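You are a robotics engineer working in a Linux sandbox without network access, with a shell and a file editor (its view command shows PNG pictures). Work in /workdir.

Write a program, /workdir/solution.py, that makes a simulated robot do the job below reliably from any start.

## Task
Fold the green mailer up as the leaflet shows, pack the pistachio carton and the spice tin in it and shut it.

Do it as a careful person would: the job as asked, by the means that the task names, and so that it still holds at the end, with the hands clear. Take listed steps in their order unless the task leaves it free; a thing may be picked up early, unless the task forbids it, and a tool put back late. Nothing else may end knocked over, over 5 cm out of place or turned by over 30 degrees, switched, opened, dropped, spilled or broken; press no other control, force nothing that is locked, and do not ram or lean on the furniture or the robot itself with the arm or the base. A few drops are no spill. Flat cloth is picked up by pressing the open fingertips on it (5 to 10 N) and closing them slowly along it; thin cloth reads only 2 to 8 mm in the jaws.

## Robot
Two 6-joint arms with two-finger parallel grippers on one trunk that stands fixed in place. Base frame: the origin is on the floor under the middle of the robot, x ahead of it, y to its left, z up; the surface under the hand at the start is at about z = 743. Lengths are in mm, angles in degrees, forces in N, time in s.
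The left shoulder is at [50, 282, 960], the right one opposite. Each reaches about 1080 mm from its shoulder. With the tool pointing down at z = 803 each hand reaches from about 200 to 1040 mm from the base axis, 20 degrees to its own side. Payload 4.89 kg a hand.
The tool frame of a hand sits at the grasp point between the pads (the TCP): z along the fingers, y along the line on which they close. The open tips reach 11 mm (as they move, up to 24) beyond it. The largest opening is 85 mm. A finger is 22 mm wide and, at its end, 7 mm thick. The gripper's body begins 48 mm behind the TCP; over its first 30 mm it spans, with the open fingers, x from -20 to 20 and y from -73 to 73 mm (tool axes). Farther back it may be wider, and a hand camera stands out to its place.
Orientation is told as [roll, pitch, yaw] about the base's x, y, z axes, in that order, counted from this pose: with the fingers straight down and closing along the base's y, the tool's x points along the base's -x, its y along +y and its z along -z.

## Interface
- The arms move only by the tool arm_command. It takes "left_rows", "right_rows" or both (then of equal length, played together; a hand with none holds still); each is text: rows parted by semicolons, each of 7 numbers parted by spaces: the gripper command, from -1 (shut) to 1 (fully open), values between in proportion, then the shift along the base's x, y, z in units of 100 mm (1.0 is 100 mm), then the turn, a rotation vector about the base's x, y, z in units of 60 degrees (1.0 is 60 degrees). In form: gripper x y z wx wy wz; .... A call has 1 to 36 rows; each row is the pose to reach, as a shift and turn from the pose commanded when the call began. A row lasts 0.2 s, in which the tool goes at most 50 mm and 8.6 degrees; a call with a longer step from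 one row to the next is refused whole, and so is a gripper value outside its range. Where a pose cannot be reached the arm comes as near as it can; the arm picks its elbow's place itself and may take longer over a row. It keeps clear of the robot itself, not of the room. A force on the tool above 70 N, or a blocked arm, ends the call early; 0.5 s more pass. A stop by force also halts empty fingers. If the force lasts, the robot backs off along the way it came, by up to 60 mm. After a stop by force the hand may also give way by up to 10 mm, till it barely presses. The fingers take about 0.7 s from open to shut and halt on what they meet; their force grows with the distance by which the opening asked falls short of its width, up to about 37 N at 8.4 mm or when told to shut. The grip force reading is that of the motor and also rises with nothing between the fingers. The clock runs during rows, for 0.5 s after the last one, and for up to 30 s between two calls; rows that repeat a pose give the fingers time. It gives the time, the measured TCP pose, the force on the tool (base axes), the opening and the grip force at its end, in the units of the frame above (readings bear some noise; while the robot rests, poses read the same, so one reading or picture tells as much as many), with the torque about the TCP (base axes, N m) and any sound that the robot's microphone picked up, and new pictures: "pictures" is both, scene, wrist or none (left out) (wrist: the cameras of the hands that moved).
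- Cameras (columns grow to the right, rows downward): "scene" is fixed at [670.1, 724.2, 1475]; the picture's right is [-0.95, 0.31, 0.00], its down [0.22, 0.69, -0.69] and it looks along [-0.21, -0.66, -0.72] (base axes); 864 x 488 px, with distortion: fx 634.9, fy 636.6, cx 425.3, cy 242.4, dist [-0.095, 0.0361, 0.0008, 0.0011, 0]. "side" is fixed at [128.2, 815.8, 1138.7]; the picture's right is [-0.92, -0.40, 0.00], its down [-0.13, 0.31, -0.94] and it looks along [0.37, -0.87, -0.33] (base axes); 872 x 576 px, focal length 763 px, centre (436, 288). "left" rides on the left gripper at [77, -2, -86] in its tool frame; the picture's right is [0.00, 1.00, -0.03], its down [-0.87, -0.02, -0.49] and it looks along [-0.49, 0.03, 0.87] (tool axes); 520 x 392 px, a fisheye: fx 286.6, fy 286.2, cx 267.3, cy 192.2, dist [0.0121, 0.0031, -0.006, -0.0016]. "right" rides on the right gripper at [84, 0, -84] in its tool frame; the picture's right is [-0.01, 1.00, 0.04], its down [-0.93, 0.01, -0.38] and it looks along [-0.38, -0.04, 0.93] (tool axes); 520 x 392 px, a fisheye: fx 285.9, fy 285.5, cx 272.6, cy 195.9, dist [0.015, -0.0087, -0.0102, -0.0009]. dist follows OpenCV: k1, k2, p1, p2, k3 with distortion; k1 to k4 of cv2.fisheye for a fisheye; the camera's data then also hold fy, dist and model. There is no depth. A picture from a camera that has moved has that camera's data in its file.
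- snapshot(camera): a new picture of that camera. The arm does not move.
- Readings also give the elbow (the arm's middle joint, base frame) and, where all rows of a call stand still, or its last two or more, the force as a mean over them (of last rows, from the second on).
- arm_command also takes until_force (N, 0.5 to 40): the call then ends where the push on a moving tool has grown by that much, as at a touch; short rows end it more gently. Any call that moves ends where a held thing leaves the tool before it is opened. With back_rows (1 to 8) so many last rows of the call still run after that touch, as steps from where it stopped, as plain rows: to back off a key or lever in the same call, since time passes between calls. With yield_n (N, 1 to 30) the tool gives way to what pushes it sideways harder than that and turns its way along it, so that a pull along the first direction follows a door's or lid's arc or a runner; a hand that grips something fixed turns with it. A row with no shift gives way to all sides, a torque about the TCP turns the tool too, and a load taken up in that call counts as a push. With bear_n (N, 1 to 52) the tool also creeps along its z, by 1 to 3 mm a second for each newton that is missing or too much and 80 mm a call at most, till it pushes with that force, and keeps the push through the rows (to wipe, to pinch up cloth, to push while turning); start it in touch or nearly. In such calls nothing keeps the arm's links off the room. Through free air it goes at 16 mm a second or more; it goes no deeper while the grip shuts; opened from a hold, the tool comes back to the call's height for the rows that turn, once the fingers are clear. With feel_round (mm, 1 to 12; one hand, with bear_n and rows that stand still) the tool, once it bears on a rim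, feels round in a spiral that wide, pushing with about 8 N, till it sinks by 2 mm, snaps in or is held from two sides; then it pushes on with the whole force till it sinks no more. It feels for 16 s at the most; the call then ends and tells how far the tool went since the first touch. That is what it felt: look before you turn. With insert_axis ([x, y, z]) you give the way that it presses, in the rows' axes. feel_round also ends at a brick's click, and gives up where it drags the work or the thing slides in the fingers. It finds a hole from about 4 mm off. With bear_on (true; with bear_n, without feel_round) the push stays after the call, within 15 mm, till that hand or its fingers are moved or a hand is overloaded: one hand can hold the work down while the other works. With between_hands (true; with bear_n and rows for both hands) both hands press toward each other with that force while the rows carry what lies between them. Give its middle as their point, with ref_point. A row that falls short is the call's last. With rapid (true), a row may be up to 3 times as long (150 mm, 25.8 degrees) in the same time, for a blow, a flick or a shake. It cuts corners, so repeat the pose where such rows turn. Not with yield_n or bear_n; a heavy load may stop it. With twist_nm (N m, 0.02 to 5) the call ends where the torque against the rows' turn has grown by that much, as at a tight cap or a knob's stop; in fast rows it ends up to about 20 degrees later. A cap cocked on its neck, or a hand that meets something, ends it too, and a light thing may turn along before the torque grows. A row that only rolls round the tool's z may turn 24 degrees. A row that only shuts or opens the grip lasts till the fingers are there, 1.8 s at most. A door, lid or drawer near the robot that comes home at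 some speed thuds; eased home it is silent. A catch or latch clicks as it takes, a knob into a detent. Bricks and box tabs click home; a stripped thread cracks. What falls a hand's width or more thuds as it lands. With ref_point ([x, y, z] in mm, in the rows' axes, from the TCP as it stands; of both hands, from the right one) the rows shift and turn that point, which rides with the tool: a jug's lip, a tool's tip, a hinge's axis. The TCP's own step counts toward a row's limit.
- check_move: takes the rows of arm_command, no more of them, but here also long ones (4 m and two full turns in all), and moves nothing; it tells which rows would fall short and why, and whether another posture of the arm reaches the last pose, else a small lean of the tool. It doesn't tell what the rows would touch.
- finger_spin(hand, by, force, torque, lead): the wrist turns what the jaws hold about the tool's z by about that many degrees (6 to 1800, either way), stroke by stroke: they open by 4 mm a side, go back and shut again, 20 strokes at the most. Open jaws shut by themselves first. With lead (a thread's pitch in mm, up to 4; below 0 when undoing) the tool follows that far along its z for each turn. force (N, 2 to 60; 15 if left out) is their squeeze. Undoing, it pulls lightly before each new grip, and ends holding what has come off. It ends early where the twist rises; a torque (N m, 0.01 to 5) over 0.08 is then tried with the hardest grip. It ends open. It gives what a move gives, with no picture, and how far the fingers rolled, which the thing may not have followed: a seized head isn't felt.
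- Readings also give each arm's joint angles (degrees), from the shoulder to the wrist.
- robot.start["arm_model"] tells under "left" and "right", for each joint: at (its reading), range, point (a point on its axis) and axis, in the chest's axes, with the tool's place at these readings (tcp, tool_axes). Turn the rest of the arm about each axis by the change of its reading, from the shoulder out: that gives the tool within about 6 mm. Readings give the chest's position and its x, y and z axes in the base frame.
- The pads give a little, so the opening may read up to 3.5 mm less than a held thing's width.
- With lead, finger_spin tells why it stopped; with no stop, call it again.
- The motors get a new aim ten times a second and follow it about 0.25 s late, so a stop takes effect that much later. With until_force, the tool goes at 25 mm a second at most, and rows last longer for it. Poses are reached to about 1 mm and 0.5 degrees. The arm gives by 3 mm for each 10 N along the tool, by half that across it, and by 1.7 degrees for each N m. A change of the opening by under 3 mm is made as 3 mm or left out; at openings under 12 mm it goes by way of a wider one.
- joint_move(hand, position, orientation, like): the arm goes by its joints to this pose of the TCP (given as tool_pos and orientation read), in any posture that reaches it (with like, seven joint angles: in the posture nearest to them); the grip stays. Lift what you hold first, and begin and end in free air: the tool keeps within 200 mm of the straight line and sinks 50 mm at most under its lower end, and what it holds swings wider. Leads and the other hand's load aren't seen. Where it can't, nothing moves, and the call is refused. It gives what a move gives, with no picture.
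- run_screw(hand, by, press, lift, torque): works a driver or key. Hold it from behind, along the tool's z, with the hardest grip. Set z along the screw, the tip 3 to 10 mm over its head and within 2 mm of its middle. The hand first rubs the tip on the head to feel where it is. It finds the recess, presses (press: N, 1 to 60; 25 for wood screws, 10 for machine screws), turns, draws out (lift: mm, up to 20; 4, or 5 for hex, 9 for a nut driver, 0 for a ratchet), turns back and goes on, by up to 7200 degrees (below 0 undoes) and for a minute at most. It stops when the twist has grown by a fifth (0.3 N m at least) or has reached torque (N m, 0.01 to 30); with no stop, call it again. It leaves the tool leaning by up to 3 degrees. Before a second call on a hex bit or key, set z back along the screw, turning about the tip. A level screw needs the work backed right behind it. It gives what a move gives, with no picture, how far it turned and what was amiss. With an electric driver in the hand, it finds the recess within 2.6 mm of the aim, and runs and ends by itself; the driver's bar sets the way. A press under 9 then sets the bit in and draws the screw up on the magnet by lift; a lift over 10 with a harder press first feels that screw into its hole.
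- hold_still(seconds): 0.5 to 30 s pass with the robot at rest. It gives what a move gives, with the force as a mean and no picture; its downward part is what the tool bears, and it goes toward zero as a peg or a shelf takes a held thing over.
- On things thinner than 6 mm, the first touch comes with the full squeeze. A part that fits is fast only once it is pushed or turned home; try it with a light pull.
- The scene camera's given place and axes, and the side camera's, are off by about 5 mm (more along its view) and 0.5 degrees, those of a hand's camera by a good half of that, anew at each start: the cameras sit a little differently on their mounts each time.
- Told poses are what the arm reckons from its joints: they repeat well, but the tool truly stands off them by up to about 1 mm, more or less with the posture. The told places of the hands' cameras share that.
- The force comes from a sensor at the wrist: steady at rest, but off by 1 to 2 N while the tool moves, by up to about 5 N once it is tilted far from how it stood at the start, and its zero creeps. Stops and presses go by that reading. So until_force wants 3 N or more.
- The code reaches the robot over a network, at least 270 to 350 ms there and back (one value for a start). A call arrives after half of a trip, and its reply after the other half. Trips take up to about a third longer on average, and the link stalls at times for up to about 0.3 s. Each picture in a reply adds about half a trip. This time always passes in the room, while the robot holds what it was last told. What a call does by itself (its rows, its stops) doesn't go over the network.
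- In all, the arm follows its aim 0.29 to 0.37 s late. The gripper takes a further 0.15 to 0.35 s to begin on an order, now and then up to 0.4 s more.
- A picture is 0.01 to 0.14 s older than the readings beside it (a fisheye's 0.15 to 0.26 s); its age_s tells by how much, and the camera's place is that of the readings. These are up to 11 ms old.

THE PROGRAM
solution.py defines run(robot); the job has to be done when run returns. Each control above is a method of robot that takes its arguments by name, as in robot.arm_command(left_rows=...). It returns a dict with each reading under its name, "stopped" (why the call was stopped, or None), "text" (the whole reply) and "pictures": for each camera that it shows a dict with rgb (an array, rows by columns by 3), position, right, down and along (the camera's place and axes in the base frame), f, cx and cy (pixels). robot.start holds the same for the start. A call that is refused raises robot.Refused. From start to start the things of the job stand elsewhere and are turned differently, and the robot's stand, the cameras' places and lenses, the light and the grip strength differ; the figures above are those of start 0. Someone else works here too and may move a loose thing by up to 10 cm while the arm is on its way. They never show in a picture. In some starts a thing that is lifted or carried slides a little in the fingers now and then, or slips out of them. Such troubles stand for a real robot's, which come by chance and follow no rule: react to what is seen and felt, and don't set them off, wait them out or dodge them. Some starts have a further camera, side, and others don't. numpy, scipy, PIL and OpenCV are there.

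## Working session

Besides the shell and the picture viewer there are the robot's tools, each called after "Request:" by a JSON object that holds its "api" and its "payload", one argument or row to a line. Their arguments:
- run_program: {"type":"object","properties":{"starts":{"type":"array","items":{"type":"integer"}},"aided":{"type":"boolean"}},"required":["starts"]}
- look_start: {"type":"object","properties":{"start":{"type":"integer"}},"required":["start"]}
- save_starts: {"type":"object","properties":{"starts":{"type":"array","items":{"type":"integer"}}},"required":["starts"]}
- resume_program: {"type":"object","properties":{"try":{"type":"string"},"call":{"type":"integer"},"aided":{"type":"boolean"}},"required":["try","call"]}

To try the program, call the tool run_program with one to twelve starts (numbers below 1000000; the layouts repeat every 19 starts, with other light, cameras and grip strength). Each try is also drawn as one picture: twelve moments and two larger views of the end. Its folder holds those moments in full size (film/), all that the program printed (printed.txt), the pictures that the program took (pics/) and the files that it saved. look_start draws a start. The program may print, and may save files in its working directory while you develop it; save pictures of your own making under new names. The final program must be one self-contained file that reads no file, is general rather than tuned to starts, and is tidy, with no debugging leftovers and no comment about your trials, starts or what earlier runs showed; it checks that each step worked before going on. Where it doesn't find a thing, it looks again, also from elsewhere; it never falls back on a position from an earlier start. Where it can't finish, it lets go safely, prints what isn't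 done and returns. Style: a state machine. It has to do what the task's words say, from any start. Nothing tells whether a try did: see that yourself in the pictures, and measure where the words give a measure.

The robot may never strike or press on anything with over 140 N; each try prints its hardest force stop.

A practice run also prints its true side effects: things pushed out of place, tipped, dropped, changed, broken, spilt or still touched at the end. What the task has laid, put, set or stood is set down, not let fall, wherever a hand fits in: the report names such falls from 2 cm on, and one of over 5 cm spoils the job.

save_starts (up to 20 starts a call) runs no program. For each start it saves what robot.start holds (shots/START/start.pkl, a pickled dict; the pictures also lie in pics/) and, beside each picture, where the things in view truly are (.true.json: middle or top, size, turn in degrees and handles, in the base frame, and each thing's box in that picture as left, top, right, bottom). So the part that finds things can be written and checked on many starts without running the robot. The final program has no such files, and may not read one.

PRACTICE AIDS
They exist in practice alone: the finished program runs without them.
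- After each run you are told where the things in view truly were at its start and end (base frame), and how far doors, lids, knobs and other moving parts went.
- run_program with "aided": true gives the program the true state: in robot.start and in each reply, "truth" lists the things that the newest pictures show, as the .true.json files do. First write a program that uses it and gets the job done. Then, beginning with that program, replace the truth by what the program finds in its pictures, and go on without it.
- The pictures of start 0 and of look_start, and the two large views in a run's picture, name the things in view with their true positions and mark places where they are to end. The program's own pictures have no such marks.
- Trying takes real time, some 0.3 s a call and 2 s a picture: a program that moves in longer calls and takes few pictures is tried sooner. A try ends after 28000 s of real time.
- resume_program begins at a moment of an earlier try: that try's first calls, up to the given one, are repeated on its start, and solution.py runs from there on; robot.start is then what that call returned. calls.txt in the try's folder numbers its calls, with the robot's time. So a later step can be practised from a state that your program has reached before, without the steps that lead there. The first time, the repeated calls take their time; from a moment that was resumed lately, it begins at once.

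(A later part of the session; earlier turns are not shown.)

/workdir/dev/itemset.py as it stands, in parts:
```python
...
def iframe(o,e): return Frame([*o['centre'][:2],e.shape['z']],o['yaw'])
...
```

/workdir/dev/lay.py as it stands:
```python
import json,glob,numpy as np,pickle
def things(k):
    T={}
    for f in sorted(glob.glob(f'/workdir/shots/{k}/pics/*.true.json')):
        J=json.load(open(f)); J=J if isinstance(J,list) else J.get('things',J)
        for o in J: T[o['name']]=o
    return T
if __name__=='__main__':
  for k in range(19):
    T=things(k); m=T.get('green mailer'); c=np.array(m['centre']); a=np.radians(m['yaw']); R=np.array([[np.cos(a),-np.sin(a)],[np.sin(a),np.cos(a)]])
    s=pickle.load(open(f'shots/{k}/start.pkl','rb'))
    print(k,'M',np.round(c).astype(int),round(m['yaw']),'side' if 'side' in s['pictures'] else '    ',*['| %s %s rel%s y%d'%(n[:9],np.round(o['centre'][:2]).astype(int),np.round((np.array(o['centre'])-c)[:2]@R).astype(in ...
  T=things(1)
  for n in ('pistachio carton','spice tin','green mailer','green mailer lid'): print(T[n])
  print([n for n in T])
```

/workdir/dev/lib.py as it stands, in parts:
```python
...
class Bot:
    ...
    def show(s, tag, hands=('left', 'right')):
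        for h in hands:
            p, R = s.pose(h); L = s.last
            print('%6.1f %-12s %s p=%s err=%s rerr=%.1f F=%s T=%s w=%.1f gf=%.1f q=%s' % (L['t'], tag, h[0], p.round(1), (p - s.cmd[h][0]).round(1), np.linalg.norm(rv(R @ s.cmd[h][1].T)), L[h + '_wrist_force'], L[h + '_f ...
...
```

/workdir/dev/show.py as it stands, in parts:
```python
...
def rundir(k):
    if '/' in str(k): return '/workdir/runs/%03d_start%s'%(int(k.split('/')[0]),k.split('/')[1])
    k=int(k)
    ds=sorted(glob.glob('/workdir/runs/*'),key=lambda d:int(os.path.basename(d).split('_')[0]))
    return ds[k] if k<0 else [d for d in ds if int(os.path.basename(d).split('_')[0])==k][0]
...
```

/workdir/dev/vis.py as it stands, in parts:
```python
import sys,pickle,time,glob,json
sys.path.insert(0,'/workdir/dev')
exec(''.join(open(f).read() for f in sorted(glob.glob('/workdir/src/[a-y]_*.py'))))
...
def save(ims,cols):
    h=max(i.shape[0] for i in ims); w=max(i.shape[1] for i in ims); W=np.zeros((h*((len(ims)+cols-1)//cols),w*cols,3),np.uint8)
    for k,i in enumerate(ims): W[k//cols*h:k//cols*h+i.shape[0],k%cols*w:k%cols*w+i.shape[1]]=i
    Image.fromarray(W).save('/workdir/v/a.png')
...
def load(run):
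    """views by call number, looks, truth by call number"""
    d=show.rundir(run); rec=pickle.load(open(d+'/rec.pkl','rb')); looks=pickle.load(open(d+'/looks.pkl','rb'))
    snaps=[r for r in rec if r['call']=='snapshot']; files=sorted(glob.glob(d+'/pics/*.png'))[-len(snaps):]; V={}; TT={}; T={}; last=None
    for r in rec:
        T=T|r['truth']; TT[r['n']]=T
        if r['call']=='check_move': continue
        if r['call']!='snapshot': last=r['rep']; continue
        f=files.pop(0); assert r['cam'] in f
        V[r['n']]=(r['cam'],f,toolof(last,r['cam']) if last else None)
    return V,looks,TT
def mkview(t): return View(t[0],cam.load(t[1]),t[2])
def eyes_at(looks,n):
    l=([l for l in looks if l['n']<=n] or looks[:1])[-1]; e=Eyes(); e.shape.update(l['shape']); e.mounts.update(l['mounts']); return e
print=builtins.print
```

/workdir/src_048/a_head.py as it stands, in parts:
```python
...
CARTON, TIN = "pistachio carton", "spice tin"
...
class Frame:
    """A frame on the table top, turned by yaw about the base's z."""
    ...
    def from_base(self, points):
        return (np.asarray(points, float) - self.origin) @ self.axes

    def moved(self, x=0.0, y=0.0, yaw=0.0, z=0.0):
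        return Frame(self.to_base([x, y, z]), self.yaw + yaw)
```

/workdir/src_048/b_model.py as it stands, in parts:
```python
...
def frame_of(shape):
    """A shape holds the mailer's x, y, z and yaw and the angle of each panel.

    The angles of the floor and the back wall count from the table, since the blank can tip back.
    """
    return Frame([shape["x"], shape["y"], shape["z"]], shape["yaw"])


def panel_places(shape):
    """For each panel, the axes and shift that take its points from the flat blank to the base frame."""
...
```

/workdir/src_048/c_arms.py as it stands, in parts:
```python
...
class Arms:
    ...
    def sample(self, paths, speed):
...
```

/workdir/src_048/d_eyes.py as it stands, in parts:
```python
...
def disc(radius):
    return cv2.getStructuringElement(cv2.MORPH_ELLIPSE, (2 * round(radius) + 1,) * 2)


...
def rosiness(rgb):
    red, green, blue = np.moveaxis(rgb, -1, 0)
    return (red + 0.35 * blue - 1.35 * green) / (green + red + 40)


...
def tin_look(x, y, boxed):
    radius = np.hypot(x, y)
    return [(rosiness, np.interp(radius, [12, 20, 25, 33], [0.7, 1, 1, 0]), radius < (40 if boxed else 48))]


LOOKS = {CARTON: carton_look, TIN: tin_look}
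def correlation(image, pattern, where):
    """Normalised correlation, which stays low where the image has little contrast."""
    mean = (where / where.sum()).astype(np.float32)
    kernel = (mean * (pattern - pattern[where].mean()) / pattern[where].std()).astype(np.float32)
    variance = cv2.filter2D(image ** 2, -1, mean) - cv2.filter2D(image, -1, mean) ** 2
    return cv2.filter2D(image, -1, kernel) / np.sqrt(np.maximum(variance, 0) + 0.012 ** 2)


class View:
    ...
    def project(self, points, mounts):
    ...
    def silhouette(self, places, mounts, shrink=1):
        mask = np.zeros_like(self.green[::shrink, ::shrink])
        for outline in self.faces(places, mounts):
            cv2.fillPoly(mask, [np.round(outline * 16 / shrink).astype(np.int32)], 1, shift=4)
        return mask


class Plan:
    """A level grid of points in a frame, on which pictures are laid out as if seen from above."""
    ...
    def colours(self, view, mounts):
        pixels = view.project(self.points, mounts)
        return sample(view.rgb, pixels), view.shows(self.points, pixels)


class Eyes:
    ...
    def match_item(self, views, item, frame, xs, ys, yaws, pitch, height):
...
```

View /workdir/v/a.png

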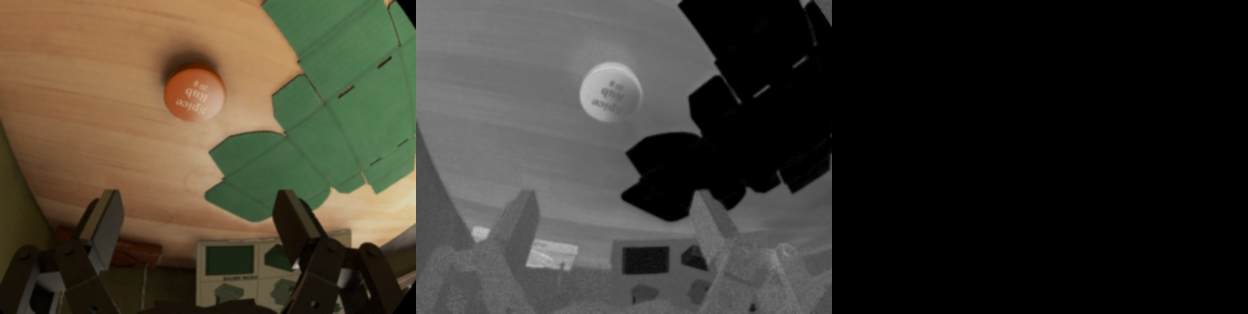

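```bash
cd /workdir && cat > /tmp/t.py <<'E'
import sys; sys.path.insert(0,'/workdir/dev')
from vis import *
ims=[]
for run,n,it in (('48/4',30,TIN),('48/11',None,CARTON)):
    V,looks,TT=load(run); rec=pickle.load(open(show.rundir(run)+'/rec.pkl','rb')); n=n or [r['n'] for r in rec if r['tag']=='view<fetch'][-1]
    e=eyes_at(looks,n); v=mkview(V[n]); o=TT[n][it]; fr=Frame([*o['centre'][:2],e.shape['z']],o['yaw'])
    m,f=e.match_item([v],it,fr,(-190,190),(-190,190),np.arange(0,360,10),3,16); print(m,fr.from_base(f.origin),o['size'])
    plan=Plan(fr,(-75,75),(-75,75),1,16); rgb,shown=plan.colours(v,e.mounts); ims.append(np.clip(rgb,0,255).astype(np.uint8))
    mailer=sample(cv2.dilate(v.silhouette(panel_places(e.shape),e.mounts),disc(7)),v.project(plan.points,e.mounts))>0; rgb[mailer]=np.median(rgb[shown&~mailer],axis=0)
    t=np.arange(-66,67); 
    for ms,p,w in LOOKS[it](*np.meshgrid(t,t),False):
        im=ms(rgb); print(ms.__name__,correlation(im,p,w)[66:84,66:84].max()); ims.append(np.clip((im-np.median(im))*600+128,0,255).astype(np.uint8)[...,None].repeat(3,2))
save(ims,6)
E
python3 /tmp/t.py
```

```text
0.6100990984699514 [ 2. -4.  0.] [58.0, 58.0, 18.0]
rosiness 0.623254
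0.6057726864767546 [2. 2. 0.] [82.0, 50.0, 17.0]
paleness 0.8010682
rosiness 0.66731524
blueness 0.6122149
```

View /workdir/v/a.png

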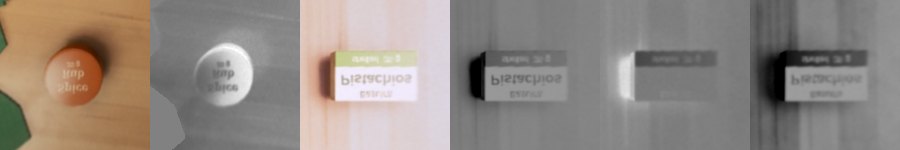

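```bash
cd /workdir && cat > dev/itemeval.py <<'E'
import sys; sys.path.insert(0,'/workdir/dev')
from itemset import *
import vis
exec(os.environ.get('PATCH',''),vis.__dict__)
L=pickle.load(open('/workdir/dev/lays.pkl','rb')); R={}; ER={}
def best(e,vs,it,fr,xs,ys,h=16.):
    _,f=e.match_item(vs,it,fr,xs,ys,np.arange(0,360,10),3,h); return e.match_item(vs,it,f,(-9,9),(-9,9),np.arange(-10,11,2),1,h)
def note(kind,it,name,m,f,o):
    d=np.linalg.norm((f.origin-o['centre'])[:2]); R.setdefault((kind,it[:5]),([],[]))[int(d>20)].append('%.2f %s'%(m,name))
    if d<20: ER.setdefault((kind,it[:5]),[]).append(d)
for run in sys.argv[1:]:
    V,looks,TT=load(run); rec=pickle.load(open(show.rundir(run)+'/rec.pkl','rb')); nb=0
    for r in rec:
        n=r['n']; name='%s@%d'%(run,n)
        if r['tag']=='view<fetch':
            it=TIN if r['cam']=='right' else CARTON; e=eyes_at(looks,n); o=TT[n][it]; note('hover',it,name,*best(e,[mkview(V[n])],it,iframe(o,e).moved(7,4,3),(-120,120),(-120,120)),o)
        if r['tag']=='view<find_in_box':
            e=eyes_at(looks,n); v=mkview(V[n])
            for it in (TIN,CARTON): note('box',it,name,*best(e,[v],it,frame_of(e.shape),(-62,62),(-32,32),19.),TT[n][it])
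    for l in [looks[0]]+[l for l in looks if l['shape']['right top']>70][:3:2]+looks[-2:-1]:
        n=l['n']; e=eyes_at(looks,n); vs=[mkview(V[k]) for k in (n,n-1)]
        for it in (TIN,CARTON):
            if it in TT[n]: note('far',it,'%s@%d'%(run,n),*best(e,vs,it,Frame(*looks[-1]['table']),(-560,520),(20,400)),TT[n][it])
for k,(t,f) in sorted(R.items()): print(*k,len(t),'true',*sorted(t)[:4],'| false',*sorted(f)[-3:],'| err %.1f max %.1f'%(np.mean(ER[k]),max(ER[k])))
E
R="47/8 47/12 47/14 48/3 48/4 48/6 48/7 48/10 48/11 48/13 48/15"; python3 dev/itemeval.py $R > /tmp/old.txt & 
PATCH='
_c=correlation; _k={}
def correlation(image,pattern,where):
    if _k.get(id(image),(0,))[0] is not image:
        pitch=132/(len(pattern)-1); small=cv2.resize(image,None,fx=pitch/24,fy=pitch/24,interpolation=cv2.INTER_AREA)
        if len(_k)>6: _k.clear()
        _k[id(image)]=(image,image if image.mean()>.8 else .06*np.tanh((image-cv2.resize(cv2.medianBlur(small,5),image.shape[::-1]))/.06))
    return _c(_k[id(image)][1],pattern,where)
' python3 dev/itemeval.py $R; wait; echo OLD; cat /tmp/old.txt
```

```text
box pista 12 true 0.72 48/11@359 0.74 47/8@388 0.74 47/8@401 0.74 48/6@390 | false 0.58 48/11@322 0.59 47/12@346 0.62 48/6@324 | err 3.7 max 6.0
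box spice 33 true 0.63 48/11@359 0.66 47/12@356 0.67 48/13@340 0.67 48/15@381 | false 0.33 47/14@424 | err 1.4 max 4.6
far pista 11 true 0.61 47/14@25 0.61 48/11@297 0.61 48/11@336 0.61 48/7@25 | false 0.55 47/14@524 0.56 47/14@388 0.56 47/14@428 | err 4.4 max 8.8
far spice 14 true 0.51 48/11@297 0.51 48/6@299 0.58 48/15@26 0.60 48/6@25 | false 0.49 48/7@306 0.50 47/12@360 0.52 48/11@377 | err 5.2 max 10.6
hover pista 18 true 0.59 48/3@134 0.63 48/3@29 0.63 48/3@427 0.66 47/8@372 | false 0.49 47/14@484 | err 1.7 max 6.3
hover spice 18 true 0.75 48/13@315 0.77 48/15@30 0.78 47/12@109 0.79 48/15@323 | false 0.54 48/4@68 0.54 48/4@90 0.55 48/4@30 | err 2.2 max 4.5
OLD
box pista 12 true 0.72 48/11@359 0.74 47/8@388 0.74 47/8@401 0.74 48/6@390 | false 0.58 48/11@322 0.59 47/12@346 0.62 48/6@324 | err 3.7 max 6.0
box spice 33 true 0.85 48/3@407 0.89 48/6@390 0.90 47/12@387 0.90 48/13@340 | false 0.26 47/14@424 | err 1.3 max 3.9
far pista 11 true 0.58 48/11@26 0.60 48/7@306 0.62 48/11@336 0.62 48/7@25 | false 0.50 47/14@428 0.50 47/14@524 0.53 47/14@388 | err 4.9 max 11.2
far spice 13 true 0.62 48/6@299 0.69 48/11@26 0.73 47/8@297 0.74 48/15@26 | false 0.50 47/12@415 0.51 47/12@314 0.51 47/12@360 | err 8.8 max 19.8
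hover pista 19 true 0.55 47/14@484 0.60 48/11@340 0.74 47/14@488 0.75 47/8@372 | false | err 2.6 max 6.2
hover spice 22 true 0.61 48/4@46 0.61 48/4@68 0.61 48/4@90 0.62 48/4@30 | false | err 2.3 max 4.6
```

```bash
cd /workdir && cat > /tmp/t.py <<'E'
import sys; sys.path.insert(0,'/workdir/dev')
from vis import *
V,looks,TT=load('48/4'); n=30; e=eyes_at(looks,n); v=mkview(V[n]); o=TT[n][TIN]; fr=Frame([*o['centre'][:2],e.shape['z']],o['yaw'])
plan=Plan(fr,(-66,67),(-66,67),1,16); rgb,shown=plan.colours(v,e.mounts); im=rosiness(rgb); t=np.arange(-66,67); _,p,w=tin_look(*np.meshgrid(t,t),False)[0]
print(np.corrcoef(im[w],p[w])[0,1],correlation(im,p,w)[66,66],im[w].std()); print((im[18:115:8,18:115:8]*100).round().astype(int))
E
python3 /tmp/t.py
```

```text
0.587341821537585 0.5775077 0.06474971
[[ 7  7  7  8  8  9  9 10 10  9 10  9  9]
 [ 8  8  8  8  9 10 12 13 12 12 11 10  9]
 [ 7  7  8  8  9 11 20 17 13 12 11 11 10]
 [ 7  7  8  9 22 22 23 25 28 12 12 12 10]
 [ 7  7  8 17 12 14 19 23 25 22 12 12 10]
 [ 6  6  7  6  8  9 16 22 25 25 10  9  9]
 [ 5  5  7  5  7  6  9 14 25 27  9  8  8]
 [ 5  5  6  4  6  6 15 21 24 27  7  8  8]
 [ 5  6  5  5  5 10 16 19 25 12  8  7  8]
 [ 5  5  4  5  9 14 20 22 17  6  7  7  8]
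 [ 5  4  4  5  5  7  9  7  7  8  8  8  8]
 [ 4  4  4  5  6  6  7  7  8  8  8  9  9]
 [ 4  4  4  5  6  6  6  7  7  8  9  8  9]]
```

```bash
cd /workdir && R="47/8 47/12 47/14 48/3 48/4 48/6 48/7 48/10 48/11 48/13 48/15"; PATCH='
def paleness(rgb): return 0.3*np.log(rgb[...,2]+15)
' python3 dev/itemeval.py $R | grep pista > /tmp/old.txt & 
PATCH='
def carton_look(x, y, boxed):
    top, around = (abs(x) < 43) & (abs(y) < 26.5), (abs(x) < 53) & (abs(y) < 35)
    band, title = top & (y < -9.5), (abs(x) < 36) & (abs(y - 3) < 5)
    inside=(abs(x) < 40) & (abs(y) < 24)
    label = (paleness, -1.0 * band - 0.4 * title, inside)
    if boxed:
        return [label, (lambda rgb:.05*np.log(rgb.min(2)+10), top - 0.7 * band-.3*title, (abs(x) < 46) & (abs(y) < 38))]
    around=inside|((abs(x) < 58) & (abs(y) < 41)&~((abs(x) < 51) & (abs(y) < 34)))
    return [label, (rosiness, -1.0 * band - 0.35 * top, around), (blueness, top - 1.4 * band, around)]
' python3 dev/itemeval.py $R | grep pista; wait; echo BLUE; cat /tmp/old.txt
```

```text
box pista 12 true 0.72 48/11@359 0.74 47/8@388 0.74 47/8@401 0.74 48/6@390 | false 0.58 48/11@322 0.59 47/12@346 0.62 48/6@324 | err 3.7 max 6.0
far pista 11 true 0.58 48/11@26 0.60 48/7@306 0.62 48/11@336 0.62 48/7@25 | false 0.50 47/14@428 0.50 47/14@524 0.53 47/14@388 | err 4.9 max 11.2
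hover pista 19 true 0.55 47/14@484 0.60 48/11@340 0.74 47/14@488 0.75 47/8@372 | false | err 2.6 max 6.2
BLUE
box pista 11 true 0.67 47/8@401 0.67 47/8@426 0.67 48/11@359 0.71 48/10@340 | false 0.63 47/14@424 0.63 48/6@334 0.65 47/8@388 | err 4.8 max 17.3
far pista 11 true 0.58 48/11@26 0.60 48/7@306 0.62 48/11@336 0.62 48/7@25 | false 0.50 47/14@428 0.50 47/14@524 0.53 47/14@388 | err 4.9 max 11.2
hover pista 19 true 0.55 47/14@484 0.60 48/11@340 0.74 47/14@488 0.75 47/8@372 | false | err 2.4 max 6.2
```

```bash
cd /workdir && R="47/8 47/12 47/14 48/3 48/4 48/6 48/7 48/10 48/11 48/13 48/15"; P='
def carton_look(x, y, boxed):
    top, around = (abs(x) < 43) & (abs(y) < 26.5), (abs(x) < 53) & (abs(y) < 35)
    band, title = top & (y < -9.5), (abs(x) < 36) & (abs(y - 3) < 5)
    inside=(abs(x) < 40) & (abs(y) < 24)
    label = (paleness, -1.0 * band - 0.4 * title, inside)
    if boxed:
        return BOX
    around=AROUND
    return [label, (rosiness, -1.0 * band - 0.35 * top, around), (blueness, top - 1.4 * band, around)]
LOOKS[CARTON]=carton_look
'
A=${P/BOX/[label, (lambda rgb:.05*np.log(rgb.min(2)+10), top - 0.7 * band-.3*title, (abs(x) < 42) * (abs(y) < 38))]}; A=${A/AROUND/inside|((abs(x) < 58) * (abs(y) < 41)*~((abs(x) < 51) * (abs(y) < 34)))}
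B=${P/BOX/[(lambda rgb:.05*np.log(rgb.min(2)+10), top - 0.7 * band-.3*title, (abs(x) < 42) * (abs(y) < 38))]}; B=${B/AROUND/inside|((abs(x) < 58) * (abs(y) < 41)*~((abs(x) < 48) * (abs(y) < 31)))}
PATCH="$A" python3 dev/itemeval.py $R | grep pista > /tmp/old.txt & PATCH="$B" python3 dev/itemeval.py $R | grep pista; wait; echo A; cat /tmp/old.txt
```

```text
box pista 12 true 0.66 47/8@388 0.67 47/8@401 0.67 47/8@426 0.75 48/10@340 | false 0.52 48/11@332 0.55 48/6@324 0.60 48/11@322 | err 3.0 max 6.7
far pista 11 true 0.51 48/11@26 0.56 48/11@336 0.57 48/7@306 0.58 48/11@297 | false 0.44 47/14@428 0.44 47/14@524 0.46 47/14@388 | err 6.4 max 15.3
hover pista 19 true 0.57 47/14@484 0.61 48/11@340 0.74 47/14@488 0.75 48/11@30 | false | err 3.3 max 9.6
A
box pista 12 true 0.66 47/8@388 0.67 47/8@401 0.67 47/8@426 0.74 48/6@390 | false 0.52 48/11@332 0.55 48/6@324 0.60 48/11@322 | err 3.6 max 6.5
far pista 11 true 0.56 48/11@26 0.60 48/11@336 0.60 48/7@306 0.62 48/11@297 | false 0.46 48/6@299 0.47 47/14@388 0.47 48/10@311 | err 6.5 max 16.4
hover pista 19 true 0.60 47/14@484 0.66 48/11@340 0.76 47/14@488 0.78 47/14@29 | false | err 3.6 max 12.5
```

```bash
cd /workdir && wc -l src/* && cat src/d_eyes.py
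```

```text
   56 src/a_head.py
   80 src/b_model.py
  172 src/c_arms.py
  330 src/d_eyes.py
  462 src/e_job.py
  327 src/f_states.py
 1427 total
# ---------------------------------------------------------------------------------------------
# The cameras
# ---------------------------------------------------------------------------------------------

NOMINAL_TABLE, ITEM_HEIGHT = 743.0, 16.0
MOUNT = ("right", "down", "along", "pitch", "yaw", "roll", "bleed")
MOUNT_DOUBT = (3.0, 3.0, 3.0, 0.3, 0.3, 0.3, 0.5)


def sample(image, pixels):
    pixels = np.asarray(pixels, np.float32)
    if pixels.ndim == 2:
        return sample(image, pixels[None])[0]
    return cv2.remap(image, pixels, None, cv2.INTER_LINEAR, borderMode=cv2.BORDER_REPLICATE)


def disc(radius):
    return cv2.getStructuringElement(cv2.MORPH_ELLIPSE, (2 * round(radius) + 1,) * 2)


def signed_distance(mask):
    """Distance from the mask's edge, positive outside, stacked with its gradient."""
    inside = cv2.distanceTransform(mask, cv2.DIST_L2, 5)
    outside = cv2.distanceTransform(1 - mask, cv2.DIST_L2, 5)
    distance = cv2.GaussianBlur(np.where(mask, 0.5 - inside, outside - 0.5), (0, 0), 1.0)
    down, right = np.gradient(cv2.GaussianBlur(distance, (0, 0), 2.5))
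    return np.dstack([distance, right, down])


def greenness(rgb):
    red, green, blue = np.moveaxis(rgb, -1, 0)
    return (green - np.maximum(red, 0.92 * blue)) / (green + red + 12)


def redness(rgb):
    red, green, _ = np.moveaxis(rgb, -1, 0)
    return (red - green) / (green + red + 30)


def rosiness(rgb):
    red, green, blue = np.moveaxis(rgb, -1, 0)
    return (red + 0.35 * blue - 1.35 * green) / (green + red + 40)


def blueness(rgb):
    red, green, blue = np.moveaxis(rgb, -1, 0)
    return (2 * blue - red - green) / (red + green + blue + 40)


def paleness(rgb):
    return 0.3 * np.log(rgb[..., 0] + rgb[..., 2] + 20)


def carton_look(x, y, boxed):
    """The carton from above, as (colour measure, expected pattern, where it applies)."""
    top, around = (abs(x) < 43) & (abs(y) < 26.5), (abs(x) < 53) & (abs(y) < 35)
    band, title = top & (y < -9.5), (abs(x) < 36) & (abs(y - 3) < 5)
    label = (paleness, -1.0 * band - 0.4 * title, (abs(x) < 40) & (abs(y) < 24))
    if boxed:
        return [label, (paleness, top - 0.4 * band, around)]
    return [label, (rosiness, -1.0 * band - 0.35 * top, around), (blueness, top - 1.4 * band, around)]


def tin_look(x, y, boxed):
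    radius = np.hypot(x, y)
    return [(rosiness, np.interp(radius, [12, 20, 25, 33], [0.7, 1, 1, 0]), radius < (40 if boxed else 48))]


LOOKS = {CARTON: carton_look, TIN: tin_look}


def correlation(image, pattern, where):
    """Normalised correlation, which stays low where the image has little contrast."""
    mean = (where / where.sum()).astype(np.float32)
    kernel = (mean * (pattern - pattern[where].mean()) / pattern[where].std()).astype(np.float32)
    variance = cv2.filter2D(image ** 2, -1, mean) - cv2.filter2D(image, -1, mean) ** 2
    return cv2.filter2D(image, -1, kernel) / np.sqrt(np.maximum(variance, 0) + 0.012 ** 2)


class View:
    """A picture, enlarged to twice its size, with the green card marked in it."""

    def __init__(self, camera, picture, tool=None):
        self.camera, self.picture, self.tool = camera, picture, tool
        self.position = np.array(picture["position"], float)
        self.axes = np.array([picture["right"], picture["down"], picture["along"]], float).T
        rgb = cv2.GaussianBlur(np.asarray(picture["rgb"], np.float32), (0, 0), 0.7)
        self.rgb = cv2.resize(rgb, None, fx=2, fy=2)
        self.green = (greenness(self.rgb) > 0.04).astype(np.uint8)
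        # In light and in shade this is low on the green card, and higher all around it.
        self.warmth = self.rgb[..., 0] - 0.6 * self.rgb[..., 1]

    def overshoot(self, pixels, outward, tolerance):
        """How far each pixel lies beyond the card's edge, and whether there is an edge near it."""
        offsets = np.arange(-tolerance - 6, tolerance + 6.1, 0.25)
        profile = sample(self.warmth, pixels[:, None] + offsets[:, None] * outward[:, None])
        rise = 4 * np.gradient(cv2.GaussianBlur(profile, (41, 1), 6), axis=1)
        peaks = (rise > np.roll(rise, 1, axis=1)) & (rise >= np.roll(rise, -1, axis=1))
        score = rise * peaks * np.clip(1 - (offsets / (tolerance + 2)) ** 2, 0, 1)
        return -offsets[score.argmax(axis=1)], score.max(axis=1) > 0.8

    def project(self, points, mounts):
        offset = np.array([mounts.get((self.camera, key), 0.0) for key in MOUNT])
        local = (points - self.position) @ self.axes - offset[:3]
        x, y, z = np.moveaxis(local - np.cross(np.radians(offset[3:6]), local), -1, 0)
        k = self.picture.get("dist")
        if self.picture.get("model") == "fisheye":
            radius = np.hypot(x, y) + 1e-9
            angle = np.arctan2(radius, z)
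            scale = angle * np.polyval([*k[::-1], 1], np.minimum(angle, 1.15) ** 2) / radius
            x, y = x * scale, y * scale
        else:
            x, y = x / np.maximum(z, 1), y / np.maximum(z, 1)
            if k is not None:
                square = np.minimum(x * x + y * y, 1.0)
                scale = np.polyval([k[4], k[1], k[0], 1], square) + 2 * (k[2] * y + k[3] * x) * (square < 1)
                x, y = x * scale + k[3] * square, y * scale + k[2] * square
        focal = [self.picture["f"], self.picture.get("fy") or self.picture["f"]]
        return 2 * (np.stack([x, y], -1) * focal + [self.picture["cx"], self.picture["cy"]]) + 0.5

    def shows(self, points, pixels):
        """Whether the points lie in the picture and clear of the camera's own open fingers."""
        rays = points - self.position
        inside = np.all((pixels > 8) & (pixels < np.array(self.green.shape[::-1]) - 8), axis=-1)
        inside &= rays @ self.axes[:, 2] > 0.52 * np.linalg.norm(rays, axis=-1)
        if self.tool is None:
            return inside
        origin, rays = (self.position - self.tool[0]) @ self.tool[1], rays @ self.tool[1]
        _, y, z = np.moveaxis(origin + rays * (12 - origin[0]) / np.minimum(rays[..., :1], -1e-3), -1, 0)
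        return inside & (z > np.where((abs(y) > 29) & (abs(y) < 85), 17, -42))

    def facing(self, places):
        """Which of the panels' edge points border a face that is seen, and not just edge on."""
        rays = [self.position - points for points in placed(places, EDGES)]
        return np.concatenate([np.sign(EDGES[name][:, 2] - MID) * (ray @ axes[:, 2]) > 0.25 * np.linalg.norm(ray, axis=1)
                               for ray, (name, (axes, _)) in zip(rays, places.items())])

    def faces(self, places, mounts):
        """The outline, in pixels, of the face that each panel turns to the camera."""
        corners = placed(places, CORNERS)
        halves = [np.split(points, 2)[int(axes[:, 2] @ (self.position - points[0]) > 0)]
                  for points, (axes, _) in zip(corners, places.values())]
        return np.split(self.project(np.vstack(halves), mounts), np.cumsum([len(half) for half in halves])[:-1])

    def silhouette(self, places, mounts, shrink=1):
        mask = np.zeros_like(self.green[::shrink, ::shrink])
        for outline in self.faces(places, mounts):
            cv2.fillPoly(mask, [np.round(outline * 16 / shrink).astype(np.int32)], 1, shift=4)
        return mask


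class Plan:
    """A level grid of points in a frame, on which pictures are laid out as if seen from above."""

    def __init__(self, frame, xs, ys, pitch, height=0.0):
        x, y = np.meshgrid(np.arange(*xs, pitch), np.arange(*ys, pitch))
        self.local = np.dstack([x, y, np.full(x.shape, float(height))])
        self.points = frame.to_base(self.local)
        self.pitch, self.height = pitch, height

    def colours(self, view, mounts):
        pixels = view.project(self.points, mounts)
        return sample(view.rgb, pixels), view.shows(self.points, pixels)


class Eyes:
    """Keeps the estimate of the mailer's shape and of how the cameras sit on their mounts."""

    def __init__(self):
        self.shape = dict.fromkeys(["x", "y", "yaw", *PANELS], 0.0) | {"z": NOMINAL_TABLE}
        self.mounts = {}
        self.fixed = set()

    def fix(self, angles):
        """Notes the angles of creases that are locked from now on."""
        self.shape.update(angles)
        self.fixed.update(angles)

    def find_blank(self, views):
        """Searches the whole table for the flat blank. Returns how well it matches, up to 1."""
        plan = Plan(Frame([0, 0, self.shape["z"]], 0), (100, 1200), (-850, 850), 5, CARD)
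        green, seen = np.zeros((2, *plan.points.shape[:2]), bool)
        for view in views:
            rgb, shown = plan.colours(view, self.mounts)
            green |= shown & (greenness(rgb) > 0.06)
            seen |= shown & (redness(rgb) > 0.02)
        votes = np.where(green, 1.0 - 0.5 * seen, -1.0 * seen).astype(np.float32)
        best = (-1.0,)
        for yaw in range(-270, 90, 4):
            blank = np.zeros((131, 131), np.uint8)
            for panel in PANELS.values():
                outline = np.array(panel[3]) @ turn(Z, yaw)[:2, :2].T / plan.pitch + 65
                cv2.fillPoly(blank, [np.round(outline).astype(np.int32)], 1)
            template = 2 * blank.astype(np.float32) - cv2.dilate(blank, disc(6))
            _, match, _, (column, row) = cv2.minMaxLoc(cv2.filter2D(votes, -1, template / abs(template).sum()))
            best = max(best, (match, *plan.points[row, column, :2], yaw))
        self.shape.update(zip(("x", "y", "yaw"), best[1:]))
        return best[0]

    def search(self, views, ranges):
        """Tries the given values of the shape, one name after the other, for the best cover of green."""
        votes = [2.0 * view.green[::4, ::4] - 1 for view in views]

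        def cover(shape):
            places = panel_places(shape)
            return sum(vote[view.silhouette(places, self.mounts, 4) > 0].sum() for view, vote in zip(views, votes))

        expected = dict(self.shape)
        for _ in range(3):
            before = dict(self.shape)
            for name, values in ranges.items():
                self.shape[name] = max([self.shape[name], *values], key=lambda value: (
                    cover(self.shape | {name: value}) - 0.4 * abs(value - expected[name])))
            if self.shape == before:
                break

    def fit(self, views, doubts):
        """Moves the model's outline onto the edge of the green.

        doubts names the values of the shape and of the mounts that may change, and by about how
        much. Returns the share of the outline that lies on such an edge.
        """
        names, scale = list(doubts), np.array(list(doubts.values()))
        start = np.array([(self.shape | self.mounts).get(name, 0.0) for name in names])
        change = np.zeros(len(names))

        def model(trial):
            values = self.shape | self.mounts | dict(zip(names, start + trial * scale))
            places = panel_places(values)
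            return values, places, np.vstack(placed(places, EDGES))

        for tolerance in (24, 16, 10, 7, 5, 4, 3, 3, 3):
            values, places, points = model(change)
            nudged = [model(change + 0.01 * step) for step in np.eye(len(names))]
            normal, gradient, matched = np.eye(len(names)), change.copy(), []
            for view in views:
                pixels = view.project(points, values)
                outline = cv2.morphologyEx(view.silhouette(places, values), cv2.MORPH_CLOSE, disc(5))
                own = sample(signed_distance(outline), pixels)
                use = view.facing(places) & view.shows(points, pixels) & (own[:, 0] > -1.5)
                if not use.any():
                    continue
                outward = own[use, 1:] / np.linalg.norm(own[use, 1:] + 1e-6, axis=1, keepdims=True)
                error, agrees = view.overshoot(pixels[use], outward, tolerance)
                bleed = (view.camera, "bleed")
                error += values.get(bleed, 0.0)
                weight = agrees * np.clip(1 - (error / tolerance) ** 2, 0, 1) ** 2 / (0.8 * tolerance) ** 2
                slopes = np.array([np.sum((view.project(moved[use], other) - pixels[use]) * outward, axis=1)
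                                   + other.get(bleed, 0.0) - values.get(bleed, 0.0)
                                   for other, _, moved in nudged]) / 0.01
                normal += slopes * weight @ slopes.T
                gradient += slopes * weight @ error
                matched += list(agrees & (abs(error) < 4))
                view.debug = (pixels[use], error, weight)
            change -= np.linalg.solve(normal, gradient)
        for name, value in zip(names, start + change * scale):
            (self.shape if name in self.shape else self.mounts)[name] = value
        return np.mean(matched) if matched else 0.0

    def follow(self, views, bent, reach):
        """Finds the mailer within reach of its last place, with the named creases bent anew."""
        ranges = {name: np.arange(-4, 125, 6) for name in bent}
        for name, size in (("x", reach), ("y", reach), ("yaw", reach / 3)):
            ranges[name] = self.shape[name] + steps(-size, size, size / reach * 4)
        self.search(views, ranges)
        loose = [name for name in CREASES if name not in self.fixed]
        return self.fit(views, dict.fromkeys(loose, 3) | dict.fromkeys([*bent, "x", "y", "yaw"], 15))

    def calibrate(self, views, height_doubt):
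        """Fits the flat blank and the cameras' mounts together."""
        doubts = {"x": 30, "y": 30, "z": height_doubt, "yaw": 10}
        for view in views:
            looser = 1 if view.tool else 2
            doubts.update({(view.camera, key): looser * doubt for key, doubt in zip(MOUNT, MOUNT_DOUBT)})
        return self.fit(views, doubts)

    def find_item(self, views, item, frame, xs, ys, height=ITEM_HEIGHT):
        """The frame of the carton or the tin within that part of the table, or None."""
        _, found = self.match_item(views, item, frame, xs, ys, np.arange(0, 360, 10), 3, height)
        match, found = self.match_item(views, item, found, (-9, 9), (-9, 9), np.arange(-10, 11, 2), 1, height)
        self.item_score = match
        return found if match > (0.6 if item == CARTON and height == ITEM_HEIGHT else 0.66) else None

    def match_item(self, views, item, frame, xs, ys, yaws, pitch, height):
        margin = 66 // pitch
        ticks = np.arange(-margin, margin + 1) * pitch
        plan = Plan(frame, xs + ticks[[0, -1]], ys + ticks[[0, -1]], pitch, height)
        grid = np.array(np.meshgrid(ticks, ticks))
        boxed, yaws = height > ITEM_HEIGHT, yaws if item == CARTON else [0]
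        looks = [LOOKS[item](*np.tensordot(turn(Z, -yaw)[:2, :2], grid, 1), boxed) for yaw in yaws]
        total, count = np.zeros((len(yaws), *plan.points.shape[:2])), 0.02 * len(views) - 0.01
        for view in views:
            rgb, shown = plan.colours(view, self.mounts)
            mailer = cv2.dilate(view.silhouette(panel_places(self.shape), self.mounts), disc(7))
            mailer = sample(mailer, view.project(plan.points, self.mounts)) > 0
            if not boxed and (shown & ~mailer).any():
                rgb[mailer] = np.median(rgb[shown & ~mailer], axis=0)
            whole = cv2.erode(shown.astype(np.uint8), disc(30 / pitch))
            images = [measure(rgb) for measure, _, _ in looks[0]]
            for index, look in enumerate(looks):
                scores = [correlation(image, *part[1:]) for image, part in zip(images, look)]
                total[index] += whole * np.min(scores, axis=0)
            count = count + whole
        score = (total / count)[:, margin:-margin, margin:-margin]
        index, row, column = np.unravel_index(score.argmax(), score.shape)
        return score.max(), frame.moved(*plan.local[row + margin, column + margin, :2], yaws[index])

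    def find_table_edge(self, views):
        """The frame that lies on the table's front edge, straight before the mailer, or None."""
        centre = frame_of(self.shape).origin
        best = (0.06, None)
        for yaw in np.arange(-135, -44, 1.0):
            frame = Frame(centre, yaw)
            plan = Plan(frame, (-480, 480), (-340, -95), 4)
            total = count = 0
            for view in views:
                rgb, shown = plan.colours(view, self.mounts)
                shown &= (plan.points[..., 0] > 190) & (greenness(rgb) < 0.04)
                level = np.log(rgb + 10)
                step = np.linalg.norm(level[3:] - level[:-3], axis=2) / 1.7
                both = shown[3:] & shown[:-3] & (redness(rgb[3:]) > 0)
                total += (np.minimum(step, 0.25) * both).sum(axis=1)
                count += both.sum(axis=1)
            score = total / (count + 60)
            if score.max() > best[0]:
                best = (score.max(), frame.moved(y=plan.local[score.argmax(), 0, 1] + 1.5 * plan.pitch))
        self.edge_score = best[0]
        return best[1]
```

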